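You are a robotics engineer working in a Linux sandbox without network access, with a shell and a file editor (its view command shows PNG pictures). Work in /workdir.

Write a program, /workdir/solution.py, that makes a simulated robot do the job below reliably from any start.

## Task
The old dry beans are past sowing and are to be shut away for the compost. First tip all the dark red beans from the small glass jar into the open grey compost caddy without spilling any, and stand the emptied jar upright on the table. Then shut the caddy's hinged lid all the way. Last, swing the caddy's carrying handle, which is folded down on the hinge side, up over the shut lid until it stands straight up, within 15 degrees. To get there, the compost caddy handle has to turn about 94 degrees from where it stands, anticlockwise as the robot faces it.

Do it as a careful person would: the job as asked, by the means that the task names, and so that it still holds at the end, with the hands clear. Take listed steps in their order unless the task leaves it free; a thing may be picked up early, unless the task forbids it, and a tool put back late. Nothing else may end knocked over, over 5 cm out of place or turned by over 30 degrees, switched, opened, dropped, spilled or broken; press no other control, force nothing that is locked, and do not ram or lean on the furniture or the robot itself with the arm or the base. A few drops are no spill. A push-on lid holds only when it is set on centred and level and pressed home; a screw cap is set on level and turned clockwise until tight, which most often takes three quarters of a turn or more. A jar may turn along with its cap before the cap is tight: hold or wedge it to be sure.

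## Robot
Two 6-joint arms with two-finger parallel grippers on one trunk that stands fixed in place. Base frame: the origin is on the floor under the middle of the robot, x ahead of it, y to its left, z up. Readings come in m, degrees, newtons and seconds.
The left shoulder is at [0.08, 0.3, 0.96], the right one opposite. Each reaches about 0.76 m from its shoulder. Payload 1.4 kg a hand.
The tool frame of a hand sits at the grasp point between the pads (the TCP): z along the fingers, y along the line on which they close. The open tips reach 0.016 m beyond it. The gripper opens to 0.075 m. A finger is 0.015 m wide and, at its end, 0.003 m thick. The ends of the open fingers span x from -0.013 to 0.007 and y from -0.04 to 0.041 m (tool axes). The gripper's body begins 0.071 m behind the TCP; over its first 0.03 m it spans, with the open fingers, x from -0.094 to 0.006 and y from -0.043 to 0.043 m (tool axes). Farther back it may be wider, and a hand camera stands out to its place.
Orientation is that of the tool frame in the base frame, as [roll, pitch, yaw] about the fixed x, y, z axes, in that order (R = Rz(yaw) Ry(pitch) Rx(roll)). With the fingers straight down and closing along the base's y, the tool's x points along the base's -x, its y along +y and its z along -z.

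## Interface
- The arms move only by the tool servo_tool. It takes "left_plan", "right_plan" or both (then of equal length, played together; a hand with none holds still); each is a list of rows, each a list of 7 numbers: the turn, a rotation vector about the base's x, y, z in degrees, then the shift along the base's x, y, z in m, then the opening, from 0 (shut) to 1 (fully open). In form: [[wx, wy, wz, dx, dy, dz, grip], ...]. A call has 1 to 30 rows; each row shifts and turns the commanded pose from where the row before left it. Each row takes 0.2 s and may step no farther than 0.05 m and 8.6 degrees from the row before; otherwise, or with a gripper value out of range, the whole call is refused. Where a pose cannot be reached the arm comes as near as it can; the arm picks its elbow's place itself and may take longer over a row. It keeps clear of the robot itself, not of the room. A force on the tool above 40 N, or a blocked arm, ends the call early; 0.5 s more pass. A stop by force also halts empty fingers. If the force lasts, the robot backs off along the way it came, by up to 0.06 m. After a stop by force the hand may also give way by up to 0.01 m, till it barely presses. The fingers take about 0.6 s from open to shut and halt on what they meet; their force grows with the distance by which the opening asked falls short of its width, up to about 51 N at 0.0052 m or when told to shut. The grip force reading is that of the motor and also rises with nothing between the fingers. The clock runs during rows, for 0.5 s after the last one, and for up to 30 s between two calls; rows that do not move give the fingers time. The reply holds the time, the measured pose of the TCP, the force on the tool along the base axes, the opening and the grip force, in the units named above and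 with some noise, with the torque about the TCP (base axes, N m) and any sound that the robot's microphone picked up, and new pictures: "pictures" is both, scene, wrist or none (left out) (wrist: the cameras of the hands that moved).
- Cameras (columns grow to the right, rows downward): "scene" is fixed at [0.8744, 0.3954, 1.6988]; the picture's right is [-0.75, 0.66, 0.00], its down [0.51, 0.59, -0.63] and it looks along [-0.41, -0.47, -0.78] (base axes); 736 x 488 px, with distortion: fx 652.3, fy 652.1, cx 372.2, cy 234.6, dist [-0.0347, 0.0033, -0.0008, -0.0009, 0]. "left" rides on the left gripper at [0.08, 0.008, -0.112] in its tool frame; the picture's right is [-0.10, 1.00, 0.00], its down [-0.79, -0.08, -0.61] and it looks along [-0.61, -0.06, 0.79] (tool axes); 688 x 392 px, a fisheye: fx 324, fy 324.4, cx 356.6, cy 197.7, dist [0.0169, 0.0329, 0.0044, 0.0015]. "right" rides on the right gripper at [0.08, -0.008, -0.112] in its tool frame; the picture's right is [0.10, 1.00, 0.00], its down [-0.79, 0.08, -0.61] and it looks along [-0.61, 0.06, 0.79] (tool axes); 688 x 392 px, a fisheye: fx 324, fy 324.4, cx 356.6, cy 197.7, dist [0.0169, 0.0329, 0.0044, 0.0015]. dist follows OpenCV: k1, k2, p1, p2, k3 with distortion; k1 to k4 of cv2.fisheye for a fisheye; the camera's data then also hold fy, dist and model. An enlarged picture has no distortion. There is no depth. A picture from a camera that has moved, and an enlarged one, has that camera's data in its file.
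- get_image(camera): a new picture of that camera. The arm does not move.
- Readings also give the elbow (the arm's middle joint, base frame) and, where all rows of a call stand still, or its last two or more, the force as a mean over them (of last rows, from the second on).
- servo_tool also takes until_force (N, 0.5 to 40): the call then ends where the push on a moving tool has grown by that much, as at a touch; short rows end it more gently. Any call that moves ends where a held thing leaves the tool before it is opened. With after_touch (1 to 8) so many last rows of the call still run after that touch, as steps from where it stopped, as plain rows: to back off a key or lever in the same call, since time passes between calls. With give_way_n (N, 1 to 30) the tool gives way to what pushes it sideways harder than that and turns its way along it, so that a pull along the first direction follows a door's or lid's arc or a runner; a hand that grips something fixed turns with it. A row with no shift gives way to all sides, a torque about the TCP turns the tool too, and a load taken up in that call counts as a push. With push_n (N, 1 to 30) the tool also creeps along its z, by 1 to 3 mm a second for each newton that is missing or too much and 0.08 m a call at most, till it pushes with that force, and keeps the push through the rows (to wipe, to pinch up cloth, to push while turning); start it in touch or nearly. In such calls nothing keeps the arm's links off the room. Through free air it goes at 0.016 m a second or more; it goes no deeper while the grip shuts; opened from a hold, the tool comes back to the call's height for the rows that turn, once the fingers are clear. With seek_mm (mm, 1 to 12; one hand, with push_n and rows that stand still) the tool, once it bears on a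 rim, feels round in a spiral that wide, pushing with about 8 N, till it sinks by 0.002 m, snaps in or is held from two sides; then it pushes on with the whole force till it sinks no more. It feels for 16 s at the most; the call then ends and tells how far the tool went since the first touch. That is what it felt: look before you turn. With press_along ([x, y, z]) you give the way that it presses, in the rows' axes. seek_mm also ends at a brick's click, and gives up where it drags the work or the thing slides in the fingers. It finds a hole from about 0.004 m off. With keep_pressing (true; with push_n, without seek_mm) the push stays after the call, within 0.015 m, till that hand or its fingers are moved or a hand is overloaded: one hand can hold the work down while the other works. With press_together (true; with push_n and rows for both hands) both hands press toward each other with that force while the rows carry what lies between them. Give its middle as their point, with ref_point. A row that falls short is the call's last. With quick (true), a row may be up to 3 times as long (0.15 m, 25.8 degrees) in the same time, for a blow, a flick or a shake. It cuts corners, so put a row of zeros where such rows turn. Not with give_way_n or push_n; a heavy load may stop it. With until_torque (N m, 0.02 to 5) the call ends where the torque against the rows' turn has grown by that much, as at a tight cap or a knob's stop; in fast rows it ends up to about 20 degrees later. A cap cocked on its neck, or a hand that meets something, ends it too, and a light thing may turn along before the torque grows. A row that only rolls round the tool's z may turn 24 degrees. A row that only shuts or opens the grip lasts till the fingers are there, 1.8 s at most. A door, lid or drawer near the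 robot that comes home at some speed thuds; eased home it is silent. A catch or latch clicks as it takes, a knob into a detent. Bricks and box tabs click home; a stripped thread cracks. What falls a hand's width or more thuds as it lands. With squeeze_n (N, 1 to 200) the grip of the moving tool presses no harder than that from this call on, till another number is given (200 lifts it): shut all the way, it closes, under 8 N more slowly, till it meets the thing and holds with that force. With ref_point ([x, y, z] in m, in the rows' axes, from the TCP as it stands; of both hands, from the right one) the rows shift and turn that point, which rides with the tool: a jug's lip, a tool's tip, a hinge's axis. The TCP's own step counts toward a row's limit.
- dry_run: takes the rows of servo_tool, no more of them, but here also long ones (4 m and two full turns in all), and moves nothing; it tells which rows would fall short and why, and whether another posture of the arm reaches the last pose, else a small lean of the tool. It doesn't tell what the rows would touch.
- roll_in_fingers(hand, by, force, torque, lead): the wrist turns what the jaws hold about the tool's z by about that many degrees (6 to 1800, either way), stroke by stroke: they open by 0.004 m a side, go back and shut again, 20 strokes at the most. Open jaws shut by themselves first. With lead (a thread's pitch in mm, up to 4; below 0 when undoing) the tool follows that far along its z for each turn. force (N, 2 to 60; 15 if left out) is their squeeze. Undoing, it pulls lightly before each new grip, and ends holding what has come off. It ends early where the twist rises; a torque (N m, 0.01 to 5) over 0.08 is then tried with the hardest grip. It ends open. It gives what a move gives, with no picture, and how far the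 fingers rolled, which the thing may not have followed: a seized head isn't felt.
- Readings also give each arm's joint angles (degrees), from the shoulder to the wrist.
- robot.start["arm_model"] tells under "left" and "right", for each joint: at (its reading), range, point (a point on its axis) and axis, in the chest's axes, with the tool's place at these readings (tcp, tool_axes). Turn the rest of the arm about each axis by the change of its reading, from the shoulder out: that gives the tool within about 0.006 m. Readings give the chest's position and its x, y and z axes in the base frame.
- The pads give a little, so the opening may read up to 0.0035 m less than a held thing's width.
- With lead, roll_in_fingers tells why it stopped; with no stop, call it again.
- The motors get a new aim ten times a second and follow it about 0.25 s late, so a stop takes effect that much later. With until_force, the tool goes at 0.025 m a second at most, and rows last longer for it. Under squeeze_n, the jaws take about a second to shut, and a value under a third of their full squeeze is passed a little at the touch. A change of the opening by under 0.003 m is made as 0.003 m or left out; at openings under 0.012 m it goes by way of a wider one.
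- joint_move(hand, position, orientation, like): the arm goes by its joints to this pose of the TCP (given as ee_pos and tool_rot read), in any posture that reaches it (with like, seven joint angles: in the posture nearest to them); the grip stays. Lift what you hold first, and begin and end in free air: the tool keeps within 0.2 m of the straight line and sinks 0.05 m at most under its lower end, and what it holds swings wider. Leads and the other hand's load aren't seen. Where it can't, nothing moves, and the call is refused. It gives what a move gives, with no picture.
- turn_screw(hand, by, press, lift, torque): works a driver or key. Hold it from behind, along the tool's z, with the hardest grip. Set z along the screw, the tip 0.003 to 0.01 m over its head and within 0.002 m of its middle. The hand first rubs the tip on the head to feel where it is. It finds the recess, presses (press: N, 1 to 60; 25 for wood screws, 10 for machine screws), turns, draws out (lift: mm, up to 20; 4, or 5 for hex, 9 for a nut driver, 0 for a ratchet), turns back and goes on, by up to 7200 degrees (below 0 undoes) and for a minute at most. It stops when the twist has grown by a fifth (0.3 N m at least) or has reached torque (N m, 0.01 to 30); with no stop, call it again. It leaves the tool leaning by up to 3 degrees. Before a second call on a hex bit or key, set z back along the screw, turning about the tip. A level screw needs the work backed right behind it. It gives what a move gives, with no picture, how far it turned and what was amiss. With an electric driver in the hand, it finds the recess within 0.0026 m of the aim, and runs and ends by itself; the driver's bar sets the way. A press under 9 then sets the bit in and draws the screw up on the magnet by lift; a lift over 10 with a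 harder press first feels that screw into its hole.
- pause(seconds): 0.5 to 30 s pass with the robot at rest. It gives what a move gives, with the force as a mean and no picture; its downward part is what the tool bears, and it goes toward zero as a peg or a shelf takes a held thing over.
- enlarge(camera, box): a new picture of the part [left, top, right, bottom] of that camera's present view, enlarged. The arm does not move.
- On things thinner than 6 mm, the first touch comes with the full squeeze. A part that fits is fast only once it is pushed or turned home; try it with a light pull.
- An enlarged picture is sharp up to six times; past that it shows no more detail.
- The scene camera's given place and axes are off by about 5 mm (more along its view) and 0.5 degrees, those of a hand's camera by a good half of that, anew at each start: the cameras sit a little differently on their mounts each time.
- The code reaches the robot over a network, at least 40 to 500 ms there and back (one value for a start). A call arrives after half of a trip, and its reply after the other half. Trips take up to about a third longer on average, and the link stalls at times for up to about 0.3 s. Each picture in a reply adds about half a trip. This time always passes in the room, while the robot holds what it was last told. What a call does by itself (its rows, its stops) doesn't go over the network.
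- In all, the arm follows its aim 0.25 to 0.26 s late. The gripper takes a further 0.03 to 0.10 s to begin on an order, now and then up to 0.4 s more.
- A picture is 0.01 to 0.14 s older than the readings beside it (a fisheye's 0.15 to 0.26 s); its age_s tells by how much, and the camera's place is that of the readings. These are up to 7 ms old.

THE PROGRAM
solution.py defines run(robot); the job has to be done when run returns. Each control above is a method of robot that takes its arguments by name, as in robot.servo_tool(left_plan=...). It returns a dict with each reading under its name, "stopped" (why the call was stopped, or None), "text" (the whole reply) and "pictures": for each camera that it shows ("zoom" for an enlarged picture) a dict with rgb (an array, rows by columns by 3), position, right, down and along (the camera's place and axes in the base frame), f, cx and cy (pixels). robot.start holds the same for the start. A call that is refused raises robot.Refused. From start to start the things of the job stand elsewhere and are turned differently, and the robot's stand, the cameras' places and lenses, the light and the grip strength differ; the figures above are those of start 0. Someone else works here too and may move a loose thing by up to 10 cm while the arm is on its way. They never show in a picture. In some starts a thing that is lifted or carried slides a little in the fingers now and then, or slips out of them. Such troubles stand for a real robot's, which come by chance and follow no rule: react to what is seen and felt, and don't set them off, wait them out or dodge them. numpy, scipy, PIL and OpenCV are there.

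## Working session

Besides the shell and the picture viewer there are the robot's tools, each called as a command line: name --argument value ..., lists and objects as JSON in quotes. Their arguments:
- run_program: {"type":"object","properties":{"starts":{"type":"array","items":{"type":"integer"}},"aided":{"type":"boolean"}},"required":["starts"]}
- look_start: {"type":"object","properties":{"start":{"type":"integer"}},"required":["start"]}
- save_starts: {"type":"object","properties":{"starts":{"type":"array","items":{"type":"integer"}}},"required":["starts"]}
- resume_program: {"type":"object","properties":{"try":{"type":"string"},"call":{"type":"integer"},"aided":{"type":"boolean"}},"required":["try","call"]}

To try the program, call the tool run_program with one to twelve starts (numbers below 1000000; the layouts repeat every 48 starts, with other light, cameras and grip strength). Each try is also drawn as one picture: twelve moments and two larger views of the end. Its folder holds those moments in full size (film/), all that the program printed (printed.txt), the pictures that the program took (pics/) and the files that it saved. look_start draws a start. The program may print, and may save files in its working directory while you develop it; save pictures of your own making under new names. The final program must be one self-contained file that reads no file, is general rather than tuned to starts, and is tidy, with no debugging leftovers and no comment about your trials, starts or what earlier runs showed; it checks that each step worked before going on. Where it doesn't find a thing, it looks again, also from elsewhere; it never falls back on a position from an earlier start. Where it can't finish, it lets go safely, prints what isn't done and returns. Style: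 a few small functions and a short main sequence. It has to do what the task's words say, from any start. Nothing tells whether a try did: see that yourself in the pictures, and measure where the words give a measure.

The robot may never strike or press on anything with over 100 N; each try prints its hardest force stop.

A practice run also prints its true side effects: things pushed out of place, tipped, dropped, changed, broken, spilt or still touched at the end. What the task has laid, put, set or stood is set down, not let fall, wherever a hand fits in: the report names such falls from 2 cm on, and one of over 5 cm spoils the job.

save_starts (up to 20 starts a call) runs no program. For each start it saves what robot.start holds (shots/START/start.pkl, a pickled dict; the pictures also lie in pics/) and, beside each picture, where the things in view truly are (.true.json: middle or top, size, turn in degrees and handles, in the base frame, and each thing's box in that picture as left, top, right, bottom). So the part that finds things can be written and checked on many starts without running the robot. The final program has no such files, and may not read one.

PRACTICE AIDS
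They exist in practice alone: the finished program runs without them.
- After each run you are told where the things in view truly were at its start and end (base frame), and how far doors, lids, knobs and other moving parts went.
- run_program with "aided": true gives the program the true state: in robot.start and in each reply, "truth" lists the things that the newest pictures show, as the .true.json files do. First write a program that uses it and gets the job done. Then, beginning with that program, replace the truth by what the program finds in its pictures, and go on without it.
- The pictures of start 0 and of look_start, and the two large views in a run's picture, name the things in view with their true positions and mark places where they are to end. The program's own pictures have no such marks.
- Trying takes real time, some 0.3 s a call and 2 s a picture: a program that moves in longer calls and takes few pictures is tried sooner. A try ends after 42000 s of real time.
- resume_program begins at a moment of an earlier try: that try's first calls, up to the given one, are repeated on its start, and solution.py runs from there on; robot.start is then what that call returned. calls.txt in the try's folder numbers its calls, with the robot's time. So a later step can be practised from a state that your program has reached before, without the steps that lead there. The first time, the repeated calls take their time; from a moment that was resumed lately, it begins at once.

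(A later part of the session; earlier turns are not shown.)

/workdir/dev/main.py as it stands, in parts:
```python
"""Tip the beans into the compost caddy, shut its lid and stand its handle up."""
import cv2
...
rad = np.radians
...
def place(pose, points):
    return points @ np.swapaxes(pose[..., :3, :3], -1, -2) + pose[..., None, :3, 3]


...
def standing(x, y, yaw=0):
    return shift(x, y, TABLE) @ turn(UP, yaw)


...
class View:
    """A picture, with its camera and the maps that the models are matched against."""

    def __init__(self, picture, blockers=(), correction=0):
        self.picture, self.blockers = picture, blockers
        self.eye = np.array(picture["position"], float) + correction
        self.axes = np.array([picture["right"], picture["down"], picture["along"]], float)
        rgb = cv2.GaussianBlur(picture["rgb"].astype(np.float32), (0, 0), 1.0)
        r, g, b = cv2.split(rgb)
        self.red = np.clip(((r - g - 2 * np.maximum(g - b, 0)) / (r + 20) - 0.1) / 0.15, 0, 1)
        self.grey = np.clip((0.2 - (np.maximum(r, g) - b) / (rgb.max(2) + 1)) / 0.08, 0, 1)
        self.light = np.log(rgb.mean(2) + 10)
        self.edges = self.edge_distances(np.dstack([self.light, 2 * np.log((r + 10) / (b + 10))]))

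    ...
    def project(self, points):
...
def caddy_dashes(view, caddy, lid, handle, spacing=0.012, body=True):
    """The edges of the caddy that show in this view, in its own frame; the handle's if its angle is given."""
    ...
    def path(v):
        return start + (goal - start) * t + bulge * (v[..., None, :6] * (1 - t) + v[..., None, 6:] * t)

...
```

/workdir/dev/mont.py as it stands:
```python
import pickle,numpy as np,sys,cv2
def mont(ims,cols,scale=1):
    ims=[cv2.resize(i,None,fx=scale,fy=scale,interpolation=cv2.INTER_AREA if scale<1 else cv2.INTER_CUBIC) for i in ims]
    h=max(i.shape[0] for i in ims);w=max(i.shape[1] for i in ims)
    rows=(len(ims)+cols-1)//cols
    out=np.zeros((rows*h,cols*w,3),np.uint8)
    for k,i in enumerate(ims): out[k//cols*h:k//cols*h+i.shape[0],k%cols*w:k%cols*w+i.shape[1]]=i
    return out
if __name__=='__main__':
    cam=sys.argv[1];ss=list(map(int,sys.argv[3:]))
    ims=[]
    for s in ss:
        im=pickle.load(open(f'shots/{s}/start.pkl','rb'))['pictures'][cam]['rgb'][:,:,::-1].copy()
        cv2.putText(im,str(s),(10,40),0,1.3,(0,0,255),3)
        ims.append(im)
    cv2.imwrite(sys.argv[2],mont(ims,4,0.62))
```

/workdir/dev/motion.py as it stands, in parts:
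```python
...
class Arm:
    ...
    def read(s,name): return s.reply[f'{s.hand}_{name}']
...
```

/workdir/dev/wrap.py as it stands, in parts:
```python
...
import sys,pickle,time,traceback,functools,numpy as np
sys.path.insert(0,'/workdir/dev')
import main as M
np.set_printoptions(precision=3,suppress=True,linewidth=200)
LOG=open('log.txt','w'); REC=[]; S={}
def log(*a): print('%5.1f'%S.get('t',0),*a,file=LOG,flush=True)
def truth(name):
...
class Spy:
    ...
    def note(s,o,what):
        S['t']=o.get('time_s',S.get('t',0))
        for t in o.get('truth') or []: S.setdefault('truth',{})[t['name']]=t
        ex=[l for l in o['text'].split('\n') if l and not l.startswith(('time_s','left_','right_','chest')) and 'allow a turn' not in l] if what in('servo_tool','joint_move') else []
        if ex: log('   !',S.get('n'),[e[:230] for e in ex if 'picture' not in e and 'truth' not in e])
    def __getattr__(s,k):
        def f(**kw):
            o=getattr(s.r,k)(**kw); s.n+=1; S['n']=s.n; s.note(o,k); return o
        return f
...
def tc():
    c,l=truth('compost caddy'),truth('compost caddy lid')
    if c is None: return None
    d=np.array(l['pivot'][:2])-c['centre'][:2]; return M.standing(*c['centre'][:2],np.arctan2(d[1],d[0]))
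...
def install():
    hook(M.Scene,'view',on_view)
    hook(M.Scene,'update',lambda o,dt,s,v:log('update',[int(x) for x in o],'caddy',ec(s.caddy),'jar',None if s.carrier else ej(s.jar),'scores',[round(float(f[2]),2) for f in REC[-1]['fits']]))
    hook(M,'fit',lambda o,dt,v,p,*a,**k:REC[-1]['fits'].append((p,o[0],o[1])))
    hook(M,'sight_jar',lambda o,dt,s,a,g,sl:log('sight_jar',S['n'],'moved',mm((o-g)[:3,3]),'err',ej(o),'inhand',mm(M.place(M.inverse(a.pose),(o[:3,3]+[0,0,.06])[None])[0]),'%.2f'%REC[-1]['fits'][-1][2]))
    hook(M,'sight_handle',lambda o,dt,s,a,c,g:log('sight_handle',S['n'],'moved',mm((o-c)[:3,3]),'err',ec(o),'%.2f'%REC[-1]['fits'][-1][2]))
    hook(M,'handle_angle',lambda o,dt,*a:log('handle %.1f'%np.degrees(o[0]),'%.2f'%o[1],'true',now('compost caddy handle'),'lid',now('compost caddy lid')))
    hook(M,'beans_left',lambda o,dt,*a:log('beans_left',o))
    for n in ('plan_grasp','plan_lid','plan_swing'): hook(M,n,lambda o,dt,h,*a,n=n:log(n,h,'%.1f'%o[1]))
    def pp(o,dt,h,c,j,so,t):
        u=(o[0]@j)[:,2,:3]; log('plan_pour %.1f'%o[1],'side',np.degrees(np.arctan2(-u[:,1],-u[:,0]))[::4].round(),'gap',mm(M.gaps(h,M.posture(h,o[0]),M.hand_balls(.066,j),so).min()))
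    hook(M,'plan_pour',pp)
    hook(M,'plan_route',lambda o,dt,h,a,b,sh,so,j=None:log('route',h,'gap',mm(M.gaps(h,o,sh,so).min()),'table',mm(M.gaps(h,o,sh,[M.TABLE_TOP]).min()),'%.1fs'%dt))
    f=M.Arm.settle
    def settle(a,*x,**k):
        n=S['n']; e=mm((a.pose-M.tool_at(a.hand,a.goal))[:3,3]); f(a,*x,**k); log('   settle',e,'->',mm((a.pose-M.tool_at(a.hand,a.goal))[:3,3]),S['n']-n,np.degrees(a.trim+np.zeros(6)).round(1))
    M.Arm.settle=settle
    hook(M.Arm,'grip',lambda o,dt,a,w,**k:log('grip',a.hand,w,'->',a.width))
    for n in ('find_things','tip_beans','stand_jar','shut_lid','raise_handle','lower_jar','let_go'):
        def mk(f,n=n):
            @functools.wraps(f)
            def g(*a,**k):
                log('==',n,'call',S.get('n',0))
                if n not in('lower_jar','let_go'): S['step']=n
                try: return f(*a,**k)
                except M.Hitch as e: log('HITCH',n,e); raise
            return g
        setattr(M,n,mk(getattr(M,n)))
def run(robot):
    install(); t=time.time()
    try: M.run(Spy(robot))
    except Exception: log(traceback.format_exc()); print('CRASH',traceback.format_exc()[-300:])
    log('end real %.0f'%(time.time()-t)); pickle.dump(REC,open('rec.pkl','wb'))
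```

View /workdir/runs/020_start1/film.png

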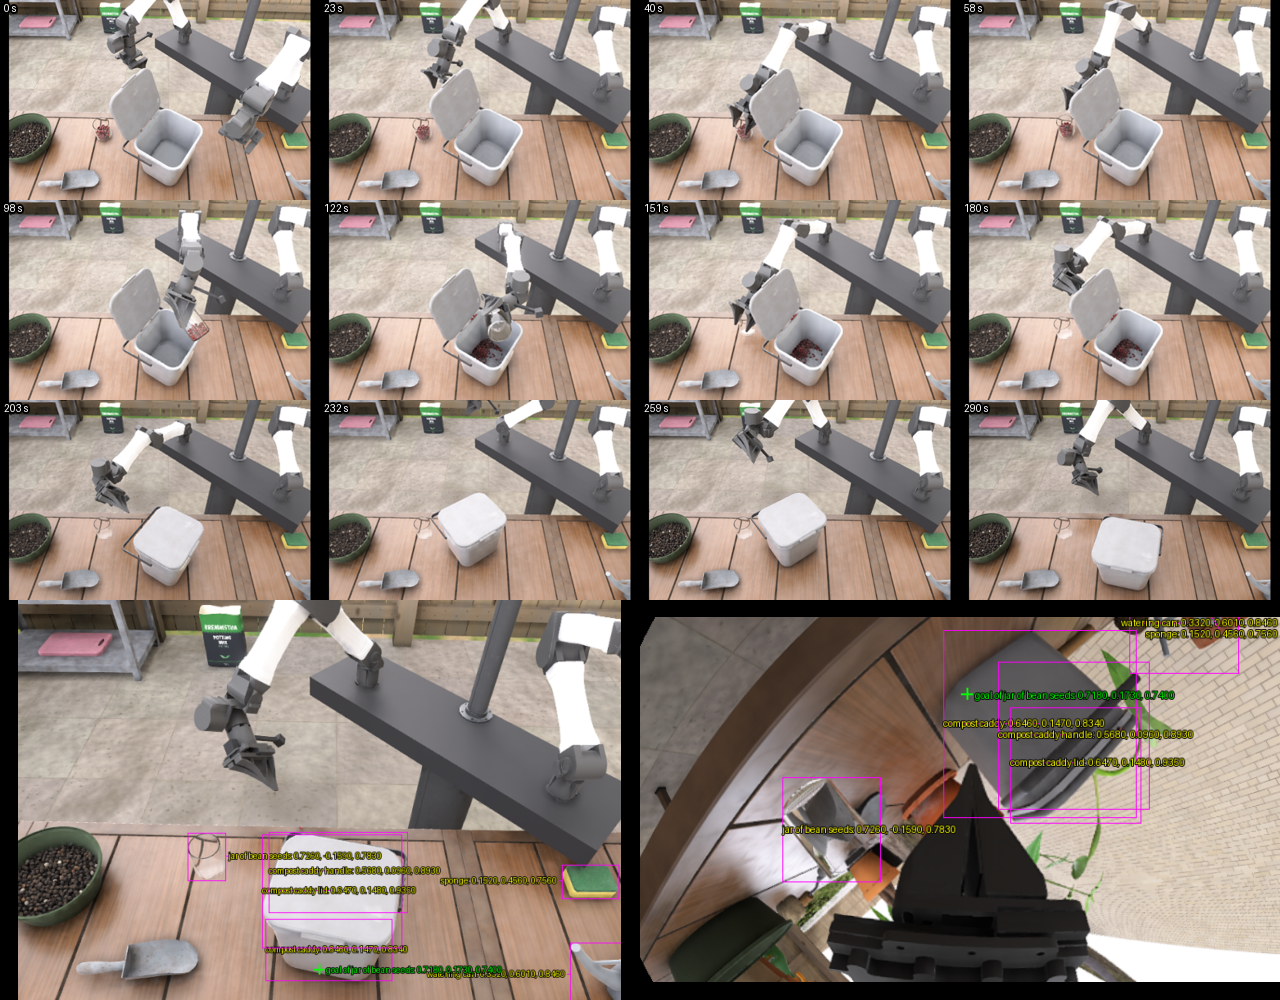

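```bash
cd /workdir/runs; sed -n 84,104p 020_start1/calls.txt | tr '\n' ';'; echo; cut -c1-170 020_start22/log.txt | grep -v "plan_grasp left\|stops so far: .'\]" | head -42
```

```text
84 168.9 s get_image;85 172.2 s servo_tool;86 176.4 s servo_tool;87 180.3 s servo_tool;88 180.3 s get_image;89 186.3 s servo_tool;90 188.1 s servo_tool;91 189.9 s servo_tool;92 192.4 s servo_tool;93 192.5 s get_image;94 196.9 s servo_tool;95 202.8 s servo_tool;96 202.9 s get_image;97 209.3 s servo_tool;98 212.4 s servo_tool;99 214.2 s servo_tool;100 216.2 s servo_tool;101 219.2 s servo_tool;102 219.2 s get_image;103 227.4 s servo_tool;104 232.2 s servo_tool;
  0.0 == find_things call 0
  0.0 update [0, 0] caddy [  4 -11   0   1] jar [-3 -6  0] scores [0.48, 0.47, 0.47, 0.26, 0.28, 0.2, 0.94]
  0.0 route left gap 35 table 129 0.4s
  8.4 route right gap 83 table 129 0.4s
 14.9 == tip_beans call 4
 14.9 update [0, 0] caddy [  5 -12   0   1] jar [-3 -6  0] scores [0.45, 0.47, 0.44, 0.46, 0.25, 0.25, 0.2, 0.98]
 14.9 plan_grasp right 6.7
 18.6 grip right 0.075 -> 0.0749
 18.6 route right gap 83 table 164 0.4s
 24.6 update [0, 0] caddy [  5 -12   0   1] jar [-3 -6  0] scores [0.46, 0.95]
 24.6 sight_jar 9 moved [13 -1 23] err [10 -8 23] inhand [-46   1 191] 0.78
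 29.8    settle [ 0 -1  3] -> [ 0 -1  3] 0 [0. 0. 0. 0. 0. 0.]
 29.8 sight_jar 12 moved [-4  3  0] err [ 6 -5 23] inhand [  6   4 102] 0.84
 33.1    settle [ 0 -2  8] -> [ 0 -1  1] 1 [ 0.2  0.8 -0.8  0.6 -0.2  0. ]
 33.1 sight_jar 15 moved [ 6  0 -1] err [12 -5 22] inhand [ 7  1 65] 0.83
 37.5    ! 18 ['stops so far: 1, the hardest at 40 N', 'stopped in row 2 (right hand): the force on the tool passed its limit at 40 N (the readings are from after the sto
 37.5 == let_go call 18
 38.9    ! 19 ['stops so far: 1, the hardest at 40 N']
 38.9 grip right 0.075 -> 0.0749
 41.6    ! 20 ['stops so far: 1, the hardest at 40 N']
 43.7    ! 21 ['stops so far: 1, the hardest at 40 N']
 43.7 HITCH tip_beans the right arm stopped: stopped in row 2 (right hand): the force on the tool passed its limit at 40 N (the readings are from after the stop); the com
 43.7 == tip_beans call 21
 43.7 update [0, 0] caddy [  5 -12   0   1] jar [-2 -7  0] scores [0.47, 0.93]
 43.7 plan_grasp right 7.8
 46.0    ! 23 ['stops so far: 1, the hardest at 40 N']
 46.0 grip right 0.075 -> 0.0749
 46.0 route right gap 98 table 81 0.4s
 48.7    ! 24 ['stops so far: 1, the hardest at 40 N']
 48.7 update [0, 0] caddy [  5 -12   0   1] jar [-2 -7  0] scores [0.47, 0.95]
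 48.7 sight_jar 26 moved [ 6 -3 25] err [  4 -11  25] inhand [ 19  -2 207] 0.81
 52.4    ! 27 ['stops so far: 1, the hardest at 40 N']
 53.9    ! 28 ['stops so far: 1, the hardest at 40 N']
 55.2    ! 29 ['stops so far: 1, the hardest at 40 N']
 56.4    ! 30 ['stops so far: 1, the hardest at 40 N']
 57.5    ! 31 ['stops so far: 1, the hardest at 40 N']
 58.6    ! 32 ['stops so far: 1, the hardest at 40 N']
 59.8    ! 33 ['stops so far: 1, the hardest at 40 N']
 60.9    ! 34 ['stops so far: 1, the hardest at 40 N']
 60.9    settle [12  1 50] -> [ 2 -1 10] 6 [-0.1  3.4  0.5  0.8  0.3  0.2]
 60.9 sight_jar 35 moved [ 6  3 -1] err [10 -8 23] inhand [ 13   3 113] 0.96
 63.3    ! 36 ['stops so far: 1, the hardest at 40 N']
```

```bash
cd /workdir/runs; cut -c1-170 020_start12/log.txt | grep -v "settle\|plan_grasp left\|route" | head -60
```

```text
  0.0 == find_things call 0
  0.0 update [0, 0] caddy [ 2 -8  0  0] jar None scores [0.53, 0.53, 0.45, 0.43, 0.46, 0.13, 0.34]
 14.5 == tip_beans call 4
 14.5 update [0, 0] caddy [ 2 -8  0  0] jar None scores [0.53]
 14.5 update [0, 0] caddy [ 2 -8  0  0] jar None scores [0.54, 0.43]
 20.1 update [0, 0] caddy [ 2 -8  0  0] jar [16 15  0] scores [0.24, 0.23, 0.29, 0.23, 0.2, 0.15, 0.16, 0.88]
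 27.3 plan_grasp right 3.6
 28.9 grip right 0.075 -> 0.075
 37.0 update [0, 0] caddy [ 2 -8  0  0] jar [16 15  0] scores [0.54, 0.38]
 37.0 sight_jar 15 moved [-12 -12   9] err [4 3 9] inhand [-49  32 164] 0.90
 42.9 sight_jar 19 moved [-7 -1  2] err [-3  2 10] inhand [-16   7  93] 0.93
 45.1 sight_jar 21 moved [ 1 -5 -2] err [-1 -3  9] inhand [-1 -2 47] 0.99
 47.2 sight_jar 23 moved [-4  4  2] err [-5  1 11] inhand [4 2 8] 0.99
 54.3 grip right 0 -> 0.0666
 54.3 sight_jar 30 moved [ 3 -2 -3] err [-3 -2  7] inhand [10 -1  5] 1.01
 56.8 == lower_jar call 31
 65.5 == let_go call 36
 67.1 grip right 0.075 -> 0.075
 71.8 update [0, 0] caddy [-12 -20   0   0] jar None scores [0.54]
 81.5 update [0, 0] caddy [-12 -20   0   0] jar None scores [0.52]
 86.6 update [0, 0] caddy [-12 -20   0   0] jar [13 14  0] scores [0.17, 0.25, 0.23, 0.25, 0.15, 0.2, 0.25, 0.82]
 93.7 plan_grasp right 9.5
 95.3 grip right 0.075 -> 0.075
103.5 update [0, 0] caddy [-12 -21   0   0] jar [13 14  0] scores [0.54]
103.5 sight_jar 53 moved [-10 -11   9] err [3 2 9] inhand [-39  46 180] 0.90
109.4 sight_jar 57 moved [-3 -7  0] err [ 0 -5  9] inhand [-2  3 94] 0.83
111.5 sight_jar 59 moved [-1  3 -1] err [-1 -2  8] inhand [ 3  2 59] 0.79
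113.7 sight_jar 61 moved [-1  0  0] err [-2 -2  8] inhand [12  3 11] 1.08
116.6 grip right 0 -> 0.067
116.6 sight_jar 64 moved [2 0 0] err [-2 -2  8] inhand [11 -1 11] 1.06
119.1 == lower_jar call 65
126.8 == let_go call 69
128.2 grip right 0.075 -> 0.075
133.2 update [0, 0] caddy [-22 -32   0   0] jar None scores [0.55]
143.0 update [0, 0] caddy [-22 -32   0   0] jar None scores [0.53]
148.1 update [0, 0] caddy [-22 -32   0   0] jar [16 17  0] scores [0.17, 0.29, 0.25, 0.22, 0.16, 0.17, 0.16, 0.78]
155.5 plan_grasp right 8.5
157.4 grip right 0.075 -> 0.075
165.8 update [0, 0] caddy [-22 -32   0   0] jar [16 17  0] scores [0.55]
165.8 sight_jar 86 moved [-13 -19   9] err [ 3 -2  9] inhand [-34  12 172] 0.93
171.9 sight_jar 90 moved [-2 -1  0] err [ 1 -3  8] inhand [-10   1 101] 0.84
174.2 sight_jar 92 moved [-2  0  0] err [-1 -3  8] inhand [-2  3 57] 0.77
176.4 sight_jar 94 moved [ 0  1 -1] err [-1 -2  7] inhand [ 6  2 13] 1.03
179.3 grip right 0 -> 0.0672
179.3 sight_jar 97 moved [ 1 -1  0] err [-2 -4  7] inhand [ 7  0 11] 1.06
181.8 == lower_jar call 98
188.5 == let_go call 101
189.9    ! 102 ['heard: thud']
189.9 grip right 0.075 -> 0.075
195.1 update [0, 0] caddy [-34 -47   0   0] jar None scores [0.55]
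205.1 update [0, 0] caddy [-34 -47   0   0] jar None scores [0.53]
210.4 update [0, 0] caddy [-34 -47   0   0] jar None scores [0.16, 0.23, 0.18, 0.28, 0.15, 0.18, 0.14]
222.1 update [1, 0] caddy [-3  8  0  4] jar None scores [0.15, 0.43, 0.43, 0.16, 0.2, 0.42, 0.13]
235.0 update [0, 0] caddy [-34 -47   0   0] jar None scores [0.16, 0.2, 0.19, 0.19, 0.13, 0.17, 0.23, 0.26]
248.0 update [0, 0] caddy [-34 -47   0   0] jar None scores [0.15, 0.34, 0.34, 0.25, 0.18, 0.14, 0.21]
260.5 update [0, 0] caddy [-34 -47   0   0] jar None scores [0.29, 0.15, 0.2, 0.16, 0.12, 0.19, 0.2]
270.4 update [0, 0] caddy [-34 -47   0   0] jar None scores [0.0, 0.1, 0.18, 0.12, 0.14, 0.1, 0.13]
281.0 update [0, 0] caddy [-34 -47   0   0] jar None scores [0.27, 0.14, 0.23, 0.14, 0.13, 0.17, 0.12]
292.1 update [1, 0] caddy [-15  20   0   3] jar None scores [0.15, 0.5, 0.48, 0.31, 0.44, 0.26, 0.23]
304.2 update [0, 0] caddy [-34 -47   0   0] jar None scores [0.18, 0.17, 0.28, 0.17, 0.24, 0.19, 0.16]
```

View /workdir/runs/020_start12/film.png

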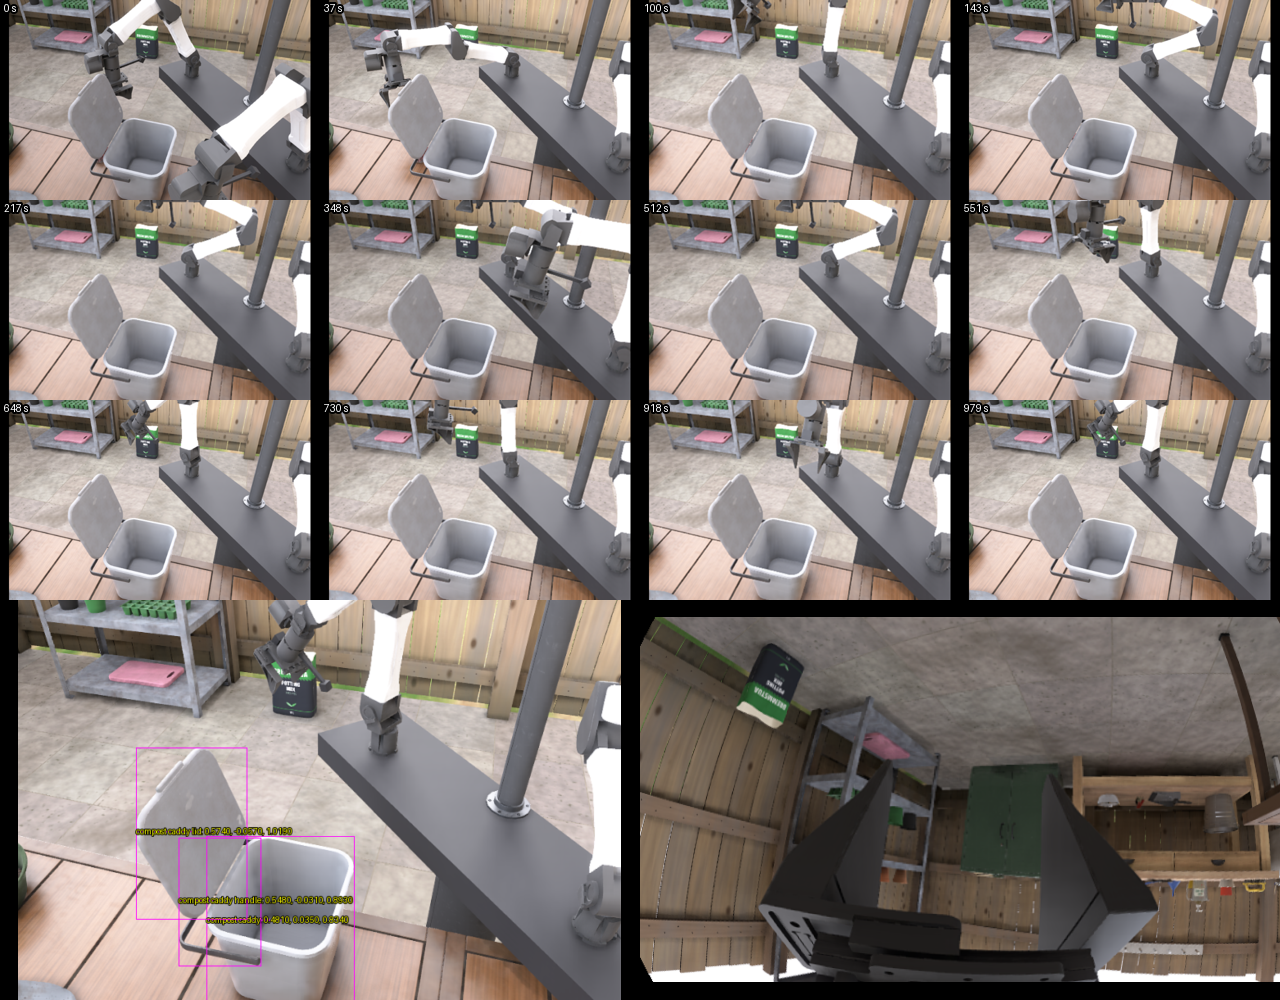

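```bash
cd /workdir/runs; cut -c1-250 020_start25/log.txt | grep -v "plan_grasp left\|route\|grip" | head -90
```

```text
  0.0 == find_things call 0
  0.0 update [0, 0] caddy [ -3 -12   0  -1] jar [ -5 -11   0] scores [0.51, 0.51, 0.32, 0.4, 0.41, 0.32, 0.91, 0.39]
  7.9    ! 2 ["left hand out of reach, approached as far as the arm can: row 4 (row 4: the arm can't take that pose from this posture; short by 0.009 m and 1.0 degrees)"]
  7.9 HITCH find_things the left arm stopped: out of reach
  7.9 == find_things call 2
  7.9 update [0, 0] caddy [ -3 -12   0  -1] jar [ -5 -11   0] scores [0.51, 0.91, 0.39]
 18.4 == tip_beans call 6
 18.4 update [0, 0] caddy [ -3 -13   0   0] jar [ -5 -12   0] scores [0.5, 0.94, 0.34]
 18.4 plan_grasp right 0.1
 26.0 update [0, 0] caddy [ -3 -13   0   0] jar [ -5 -12   0] scores [0.47, 0.92, 0.38]
 26.0 sight_jar 11 moved [-1  9  3] err [-7 -3  3] inhand [-57  11 177] 0.95
 30.9    settle [0 0 3] -> [ 0 -1  0] 1 [ 0.   0.4 -0.3  0.3 -0.1  0. ]
 30.9 sight_jar 15 moved [ 7  3 -3] err [ 0  0 -1] inhand [-19   0  99] 0.91
 33.2    settle [-1  0  2] -> [-1  0  2] 0 [ 0.   0.4 -0.3  0.3 -0.1  0. ]
 33.2 sight_jar 17 moved [0 1 1] err [0 1 0] inhand [-6  0 48] 1.00
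 35.2    settle [0 0 3] -> [0 0 3] 0 [ 0.   0.4 -0.3  0.3 -0.1  0. ]
 35.2 sight_jar 19 moved [ 1 -2 -1] err [ 2 -1 -1] inhand [ 7 -2  4] 1.04
 37.3    settle [-1  1  4] -> [ 0  0 -1] 1 [-0.1  0.9 -0.8  0.7  0.  -0.1]
 38.7 sight_jar 23 moved [-2 -4 -1] err [-1 -4 -2] inhand [ 5 -3 -2] 1.03
 43.8    settle [  3   1 -11] -> [ 0 -1 -4] 1 [-0.  -0.8  0.3  0.6 -0.1  0. ]
 43.8    held jar err [-1 -1  0] tilt 1 1 w 0.0659
 43.8 plan_pour 0.3 side [56. 48. 41. 31. 29.] gap 44
 57.8    settle [ 0 -1 -2] -> [ 0 -1 -2] 0 [0. 0. 0. 0. 0. 0.]
 57.8    held jar err [ 3 -2  7] tilt 65 65 w 0.0659
 57.8    held jar err [ 4 -3  7] tilt 65 65 w 0.0659
 57.8 update [0, 0] caddy [ 1 -8  0 -1] jar None scores [0.54]
 62.5    settle [-1 -1  6] -> [-1 -1 -1] 1 [ 0.1  0.9 -0.7  0.2 -0.7 -0.2]
 67.2    settle [1 1 0] -> [1 1 0] 0 [ 0.1  0.9 -0.7  0.2 -0.7 -0.2]
 67.2    held jar err [ 2 -1  9] tilt 103 103 w 0.0659
 74.0    settle [ 1  1 -4] -> [ 1  1 -4] 0 [ 0.1  0.9 -0.7  0.2 -0.7 -0.2]
 76.1    held jar err [ 0 -1 10] tilt 121 122 w 0.0659
 81.7    held jar err [ 5 -4  6] tilt 66 66 w 0.0659
 81.7 beans_left False
 81.7 == stand_jar call 40
 92.0    held jar err [-4 -3  4] tilt 1 4 w 0.0657
 92.0 == lower_jar call 43
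 94.8    settle [-3  0  0] -> [-1  0  2] 1 [-0.1  0.4 -0.3 -0.7 -0.2  0.3]
104.4 == let_go call 51
117.2 == shut_lid call 57
117.2 update [0, 0] caddy [ 0 -8  0  0] jar [-28 -14  -2] scores [0.51]
117.2 plan_lid left 1.9
117.2 plan_lid right 24.6
127.5 update [0, 0] caddy [ 0 -8  0  0] jar [-28 -14  -2] scores [0.5]
137.7    ! 65 ['heard: click']
140.1 == raise_handle call 66
146.6 update [0, 0] caddy [ 1 -9  0 -1] jar [-28 -14  -2] scores [0.52]
146.6 handle -98.0 0.68 true -94.0 lid -0.0
146.6 plan_swing left 1.4
146.6 plan_swing right 1.8
156.8 update [0, 0] caddy [ 0 -9  0  0] jar [-28 -14  -2] scores [0.48]
159.0    settle [1 1 5] -> [ 0 -1  0] 1 [-0.2  0.6  0.3 -0.2  0.1 -0.3]
159.0 sight_handle 76 moved [-8 -3 16] err [ -7 -12  16  -1] 0.38
160.5    settle [-1 -2 -1] -> [-1 -2 -1] 0 [-0.2  0.6  0.3 -0.2  0.1 -0.3]
160.5 sight_handle 78 moved [8 0 0] err [  1 -12  16  -1] 0.37
163.3    settle [-1  2 -3] -> [-1  1 -2] 1 [-0.5 -0.   0.6 -0.7  0.1 -0.6]
170.7 HITCH raise_handle the fingers have missed the handle
170.7 == raise_handle call 83
176.6 update [0, 0] caddy [ 0 -8  0  0] jar [-28 -14  -2] scores [0.52]
176.6 handle -95.0 0.64 true -94.0 lid -0.0
176.6 plan_swing left 1.4
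176.6 plan_swing right 1.6
186.3 update [0, 0] caddy [ 0 -8  0  0] jar [-28 -14  -2] scores [0.53]
188.6    settle [4 0 5] -> [-1  1 -1] 1 [ 0.6 -0.5  0.2  1.2 -0.4  0.1]
188.6 sight_handle 93 moved [ 5 -4 11] err [  4 -12  11   0] 0.39
190.2    settle [-2  0  1] -> [-2  0  1] 0 [ 0.6 -0.5  0.2  1.2 -0.4  0.1]
190.2 sight_handle 95 moved [12  9  0] err [16 -3 11  0] 0.37
197.8    settle [3 2 5] -> [3 0 4] 6 [-0.7  0.6  1.2  3.4  0.8  0.9]
204.9 HITCH raise_handle the fingers have missed the handle
204.9 == raise_handle call 105
211.3 update [1, 0] caddy [ 2 -9  0 -1] jar [-28 -14  -2] scores [0.38, 0.49, 0.48, 0.36, 0.34, 0.4, 0.29]
211.3 handle -98.0 0.58 true -94.0 lid -0.0
211.3 plan_swing left 1.5
211.3 plan_swing right 1.6
222.3 update [0, 0] caddy [ 1 -9  0  0] jar [-28 -14  -2] scores [0.5]
224.5    settle [2 1 5] -> [0 0 1] 1 [-0.4  0.2  0.3  0.4  0.4 -0.5]
224.5 sight_handle 115 moved [ -9 -11 -21] err [ -7 -19 -21  -1] 0.41
226.1    ! 116 ["left hand out of reach, approached as far as the arm can: row 4 (row 4: the arm would meet the robot's body; short by 0.004 m and 0.0 degrees)"]
228.2    ! 118 ["left hand out of reach, approached as far as the arm can: row 2 (row 2: the arm would meet the robot's body; short by 0.009 m and 0.0 degrees)"]
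228.2 HITCH raise_handle the left arm stopped: out of reach
228.2 == raise_handle call 118
235.0 update [0, 0] caddy [ 1 -9  0 -1] jar [-28 -14  -2] scores [0.48]
235.0 handle -98.0 0.58 true -94.0 lid -0.0
235.0 plan_swing left 1.5
235.0 plan_swing right 1.7
244.7 update [0, 0] caddy [ 1 -8  0 -1] jar [-28 -14  -2] scores [0.48]
246.9    settle [ 2 -1  4] -> [0 0 1] 1 [ 0.7  0.3  0.3  0.3 -0.5  0.1]
246.9 sight_handle 128 moved [0 0 0] err [ 1 -9  0 -1] 0.31
248.5    settle [-2  0 -1] -> [-2  0 -1] 0 [ 0.7  0.3  0.3  0.3 -0.5  0.1]
248.5 sight_handle 130 moved [0 0 0] err [ 1 -9  0 -1] 0.34
250.2    settle [-2  0 -1] -> [-2  0 -1] 0 [ 0.7  0.3  0.3  0.3 -0.5  0.1]
```

View /workdir/runs/020_start25/film.png

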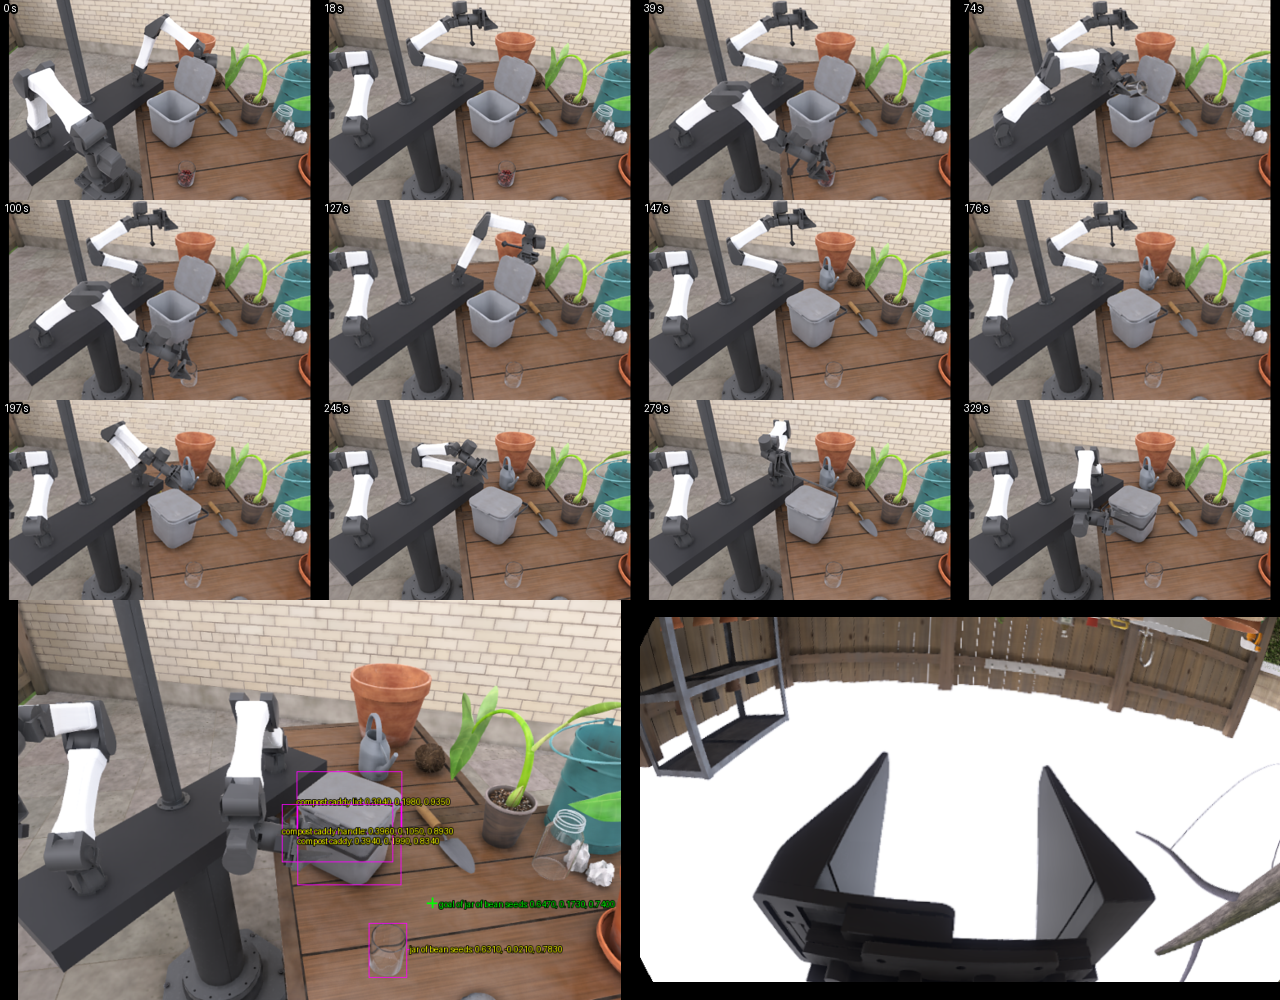

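```bash
cd /workdir/dev; cat > ov.py <<'E'
import sys,pickle,glob; sys.path.insert(0,'/workdir/dev')
from main import *
from mont import mont
np.set_printoptions(precision=1,suppress=True,linewidth=200)
def load(run): return pickle.load(open(glob.glob(f'/workdir/runs/{run}')[0]+'/rec.pkl','rb'))
def mk(r): return View(r['picture'],r['blockers'],r['correction']*(r['camera']=='scene'))
def tcad(r):
    c,l=r['truth']['compost caddy'],r['truth']['compost caddy lid']; d=np.array(l['pivot'][:2])-c['centre'][:2]; return standing(*c['centre'][:2],np.arctan2(d[1],d[0]))
def draw(v,sets,k=1.0,edges=True,text=''):
    im=v.picture['rgb'][:,:,::-1].copy()
    if edges: im[v.edges.min(2)==0]=(0,170,0)
    im=cv2.resize(im,None,fx=k,fy=k,interpolation=cv2.INTER_CUBIC)
    for (pose,d),col in zip(sets,[(0,0,255),(255,80,0),(0,255,255)]):
        for u,w in zip(*v.project(place(pose,d[:,0]))): cv2.circle(im,(int((u+.5)*k),int((w+.5)*k)),1,col,-1)
    cv2.putText(im,text,(5,22),0,.7,(0,255,255),2); return im
if __name__=='__main__':
    ims=[]
    for run in sys.argv[1:]:
      for r in load(run):
        if r['step']=='raise_handle' and r['camera']!='scene' and r['fits']:
            v=mk(r); g,f,sc=r['fits'][0]; t=tcad(r)
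            ims.append(draw(v,[(f,caddy_dashes(v,f,0,r['handle'],.005)),(t,caddy_dashes(v,t,0,rad(r['truth']['compost caddy handle']['now']),.01))],.95,text='%s %d %.2f'%(run,r['n'],sc)))
    cv2.imwrite('v.png',mont(ims[:12],3))
E
python ov.py 020_start0 020_start30 020_start25
```

```text
(no output)
```

View /workdir/dev/v.png

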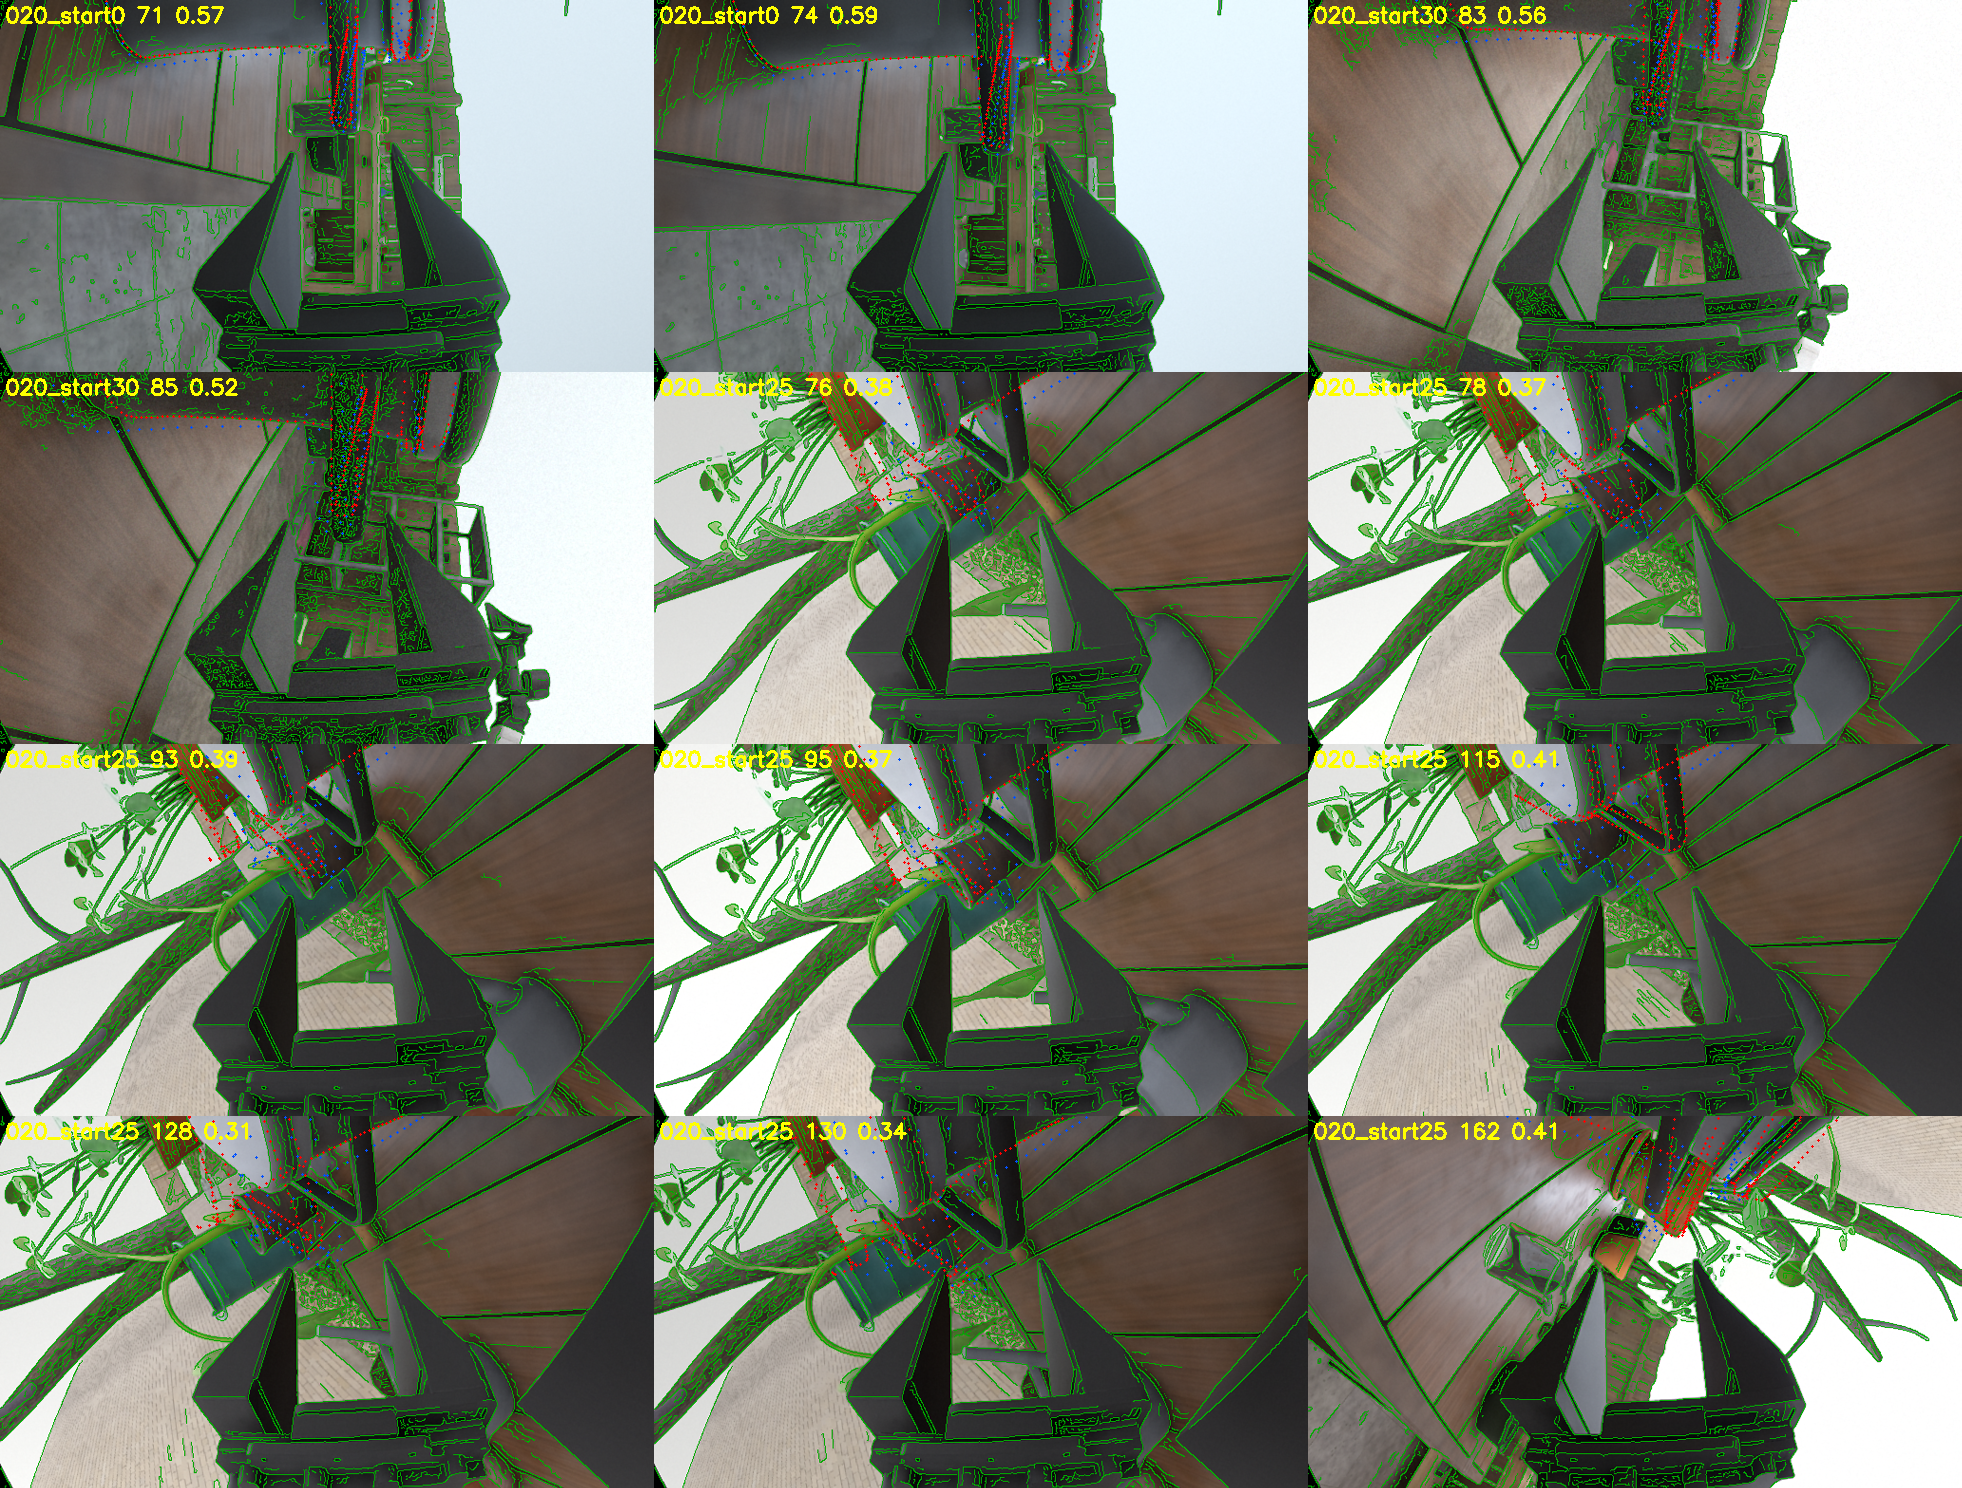

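```bash
cd /workdir/dev; python - <<'E'
s=open('wrap.py').read()
s=s.replace("S['n']=s.n; s.note(o,k); return o","S['n']=s.n; s.note(o,k); CALLS.append(dict(n=s.n,kind=k,step=S.get('step'),kw=kw,o={a:b for a,b in o.items() if a not in('pictures','arm_model')},truth=dict(S.get('truth',{}))))\n            if s.n>=LIMIT: raise Enough()\n            return o")
s=s.replace("REC=[]; S={}","REC=[]; S={}; CALLS=[]; LIMIT=330\nclass Enough(BaseException): pass")
s=s.replace("    except Exception: log(","    except Enough: print('CUT')\n    except Exception: log(")
s=s.replace("pickle.dump(REC,open('rec.pkl','wb'))","pickle.dump(REC,open('rec.pkl','wb')); pickle.dump(CALLS,open('calls.pkl','wb'))")
s=s.replace("'allow a turn' not in l]","'allow a turn' not in l and 'stops so far' not in l]")
s=s.replace("import main as M\n","import main as M\nOUT=sys.stdout\nM.print=lambda *a:(print(' '.join(map(str,a))[:110]),log('PRINT',*a))\n")
open('wrap.py','w').write(s)
E
cat > cl.py <<'E'
import sys,pickle,glob; sys.path.insert(0,'/workdir/dev')
from main import *
np.set_printoptions(precision=0,suppress=True,linewidth=200)
C=pickle.load(open(glob.glob(f'/workdir/runs/{sys.argv[1]}')[0]+'/calls.pkl','rb'))
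for c in C[int(sys.argv[2])-1:int(sys.argv[3])]:
    o=c['o']; h=c['kw'].get('hand') or ('left' if 'left_plan' in c['kw'] else 'right' if 'right_plan' in c['kw'] else None)
    if not h: continue
    rows=np.array(c['kw'].get(h+'_plan',np.zeros((1,7))))
    print(c['n'],h[0],len(rows),'d',rows[:,3:6].sum(0)*1e3,rows[:,:3].sum(0),'p',np.array(o[h+'_ee_pos'])*1e3,'F',np.array(o[h+'_contact_force']),'q',np.array(o[h+'_joint angles'])[[0,1,3,4,5,6]],'w%.0f'%(o[h+'_gripper_width']*1e3),(o['stopped'] or '')[15:60],'click'*('click' in o['text']),'OOR'*('out of reach' in o['text']))
E
cd ..; cat > solution.py <<'E'
import sys; sys.path.insert(0,'/workdir/dev')
import wrap; wrap.LIMIT=37
from wrap import run
E
```

```text
(no output)
```

run_program --starts '[22]' --aided true

```text
start 22: the program ran to its end; ended at 76 s after 37 calls; force stops 4, the hardest at 40 N; side effects: seed jar is still touched; picture: runs/021_start22/film.png
truly, at the start (base frame, m): jar of bean seeds middle [0.82, -0.293, 0.783], turned -1.0 degrees; compost caddy middle [0.493, 0.147, 0.834], turned -111.0 degrees; patio table top [0.718, 0.103, 0.74], turned -45.0 degrees; compost caddy lid middle [0.615, 0.101, 1.019], turned to 108.0 degrees (shut 0.0, open 108.0); compost caddy handle middle [0.581, 0.114, 0.893], turned to -94.0 degrees (shut -94.0, open 94.0); sponge middle [0.152, 0.385, 0.756]; watering can middle [0.332, 0.53, 0.846], turned 135.0 degrees; garden trowel middle [0.647, 0.358, 0.755], turned -37.0 degrees; leaf stalk middle [0.65, 0.54, 1.02], turned to -0.0 degrees (shut 0.0, open 60.0); elephant ear bulb middle [0.443, 0.717, 0.789], turned 115.0 degrees
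truly, at the end (base frame, m): jar of bean seeds middle [0.803, -0.261, 0.788], turned -2.0 degrees; compost caddy middle [0.493, 0.147, 0.834], turned -111.0 degrees; patio table top [0.718, 0.103, 0.74], turned -45.0 degrees; compost caddy lid middle [0.615, 0.101, 1.019], turned to 108.0 degrees (shut 0.0, open 108.0); compost caddy handle middle [0.581, 0.114, 0.893], turned to -94.0 degrees (shut -94.0, open 94.0); soil scoop middle [0.955, -0.134, 0.761], turned -35.0 degrees; green mixing tub middle [0.997, -0.417, 0.776], turned -45.0 degrees; monstera plant label middle [1.033, -0.085, 0.741], turned -41.0 degrees; money tree plant label middle [1.057, -0.06, 0.741], turned -46.0 degrees; watering can middle [0.332, 0.53, 0.846], turned 135.0 degrees; alocasia plant label middle [1.082, -0.036, 0.741], turned -51.0 degrees; sponge middle [0.152, 0.385, 0.756]
truly, parts that move: compost caddy lid turns from 0 (shut) to 108 (open) degrees: 108 at the start, 108 to 108 on the way, 108 at the end; compost caddy handle turns from -94 (shut) to 94 (open) degrees: -94 at the start, -94 to -94 on the way, -94 at the end; leaf stalk turns from 0 (shut) to 60 (open) degrees: -0 at the start, -0 to -0 on the way, -0 at the end
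tip_beans: the right arm stopped: stopped in row 5 (right hand): the force on the tool passed its limit at 40 
tip_beans: the right arm stopped: stopped in row 9 (right hand): the force on the tool passed its limit at 40 
tip_beans: the right arm stopped: stopped in row 11 (right hand): the force on the tool passed its limit at 40
tip_beans: the right arm stopped: stopped in row 12 (right hand): the force on the tool passed its limit at 40
CUT
```

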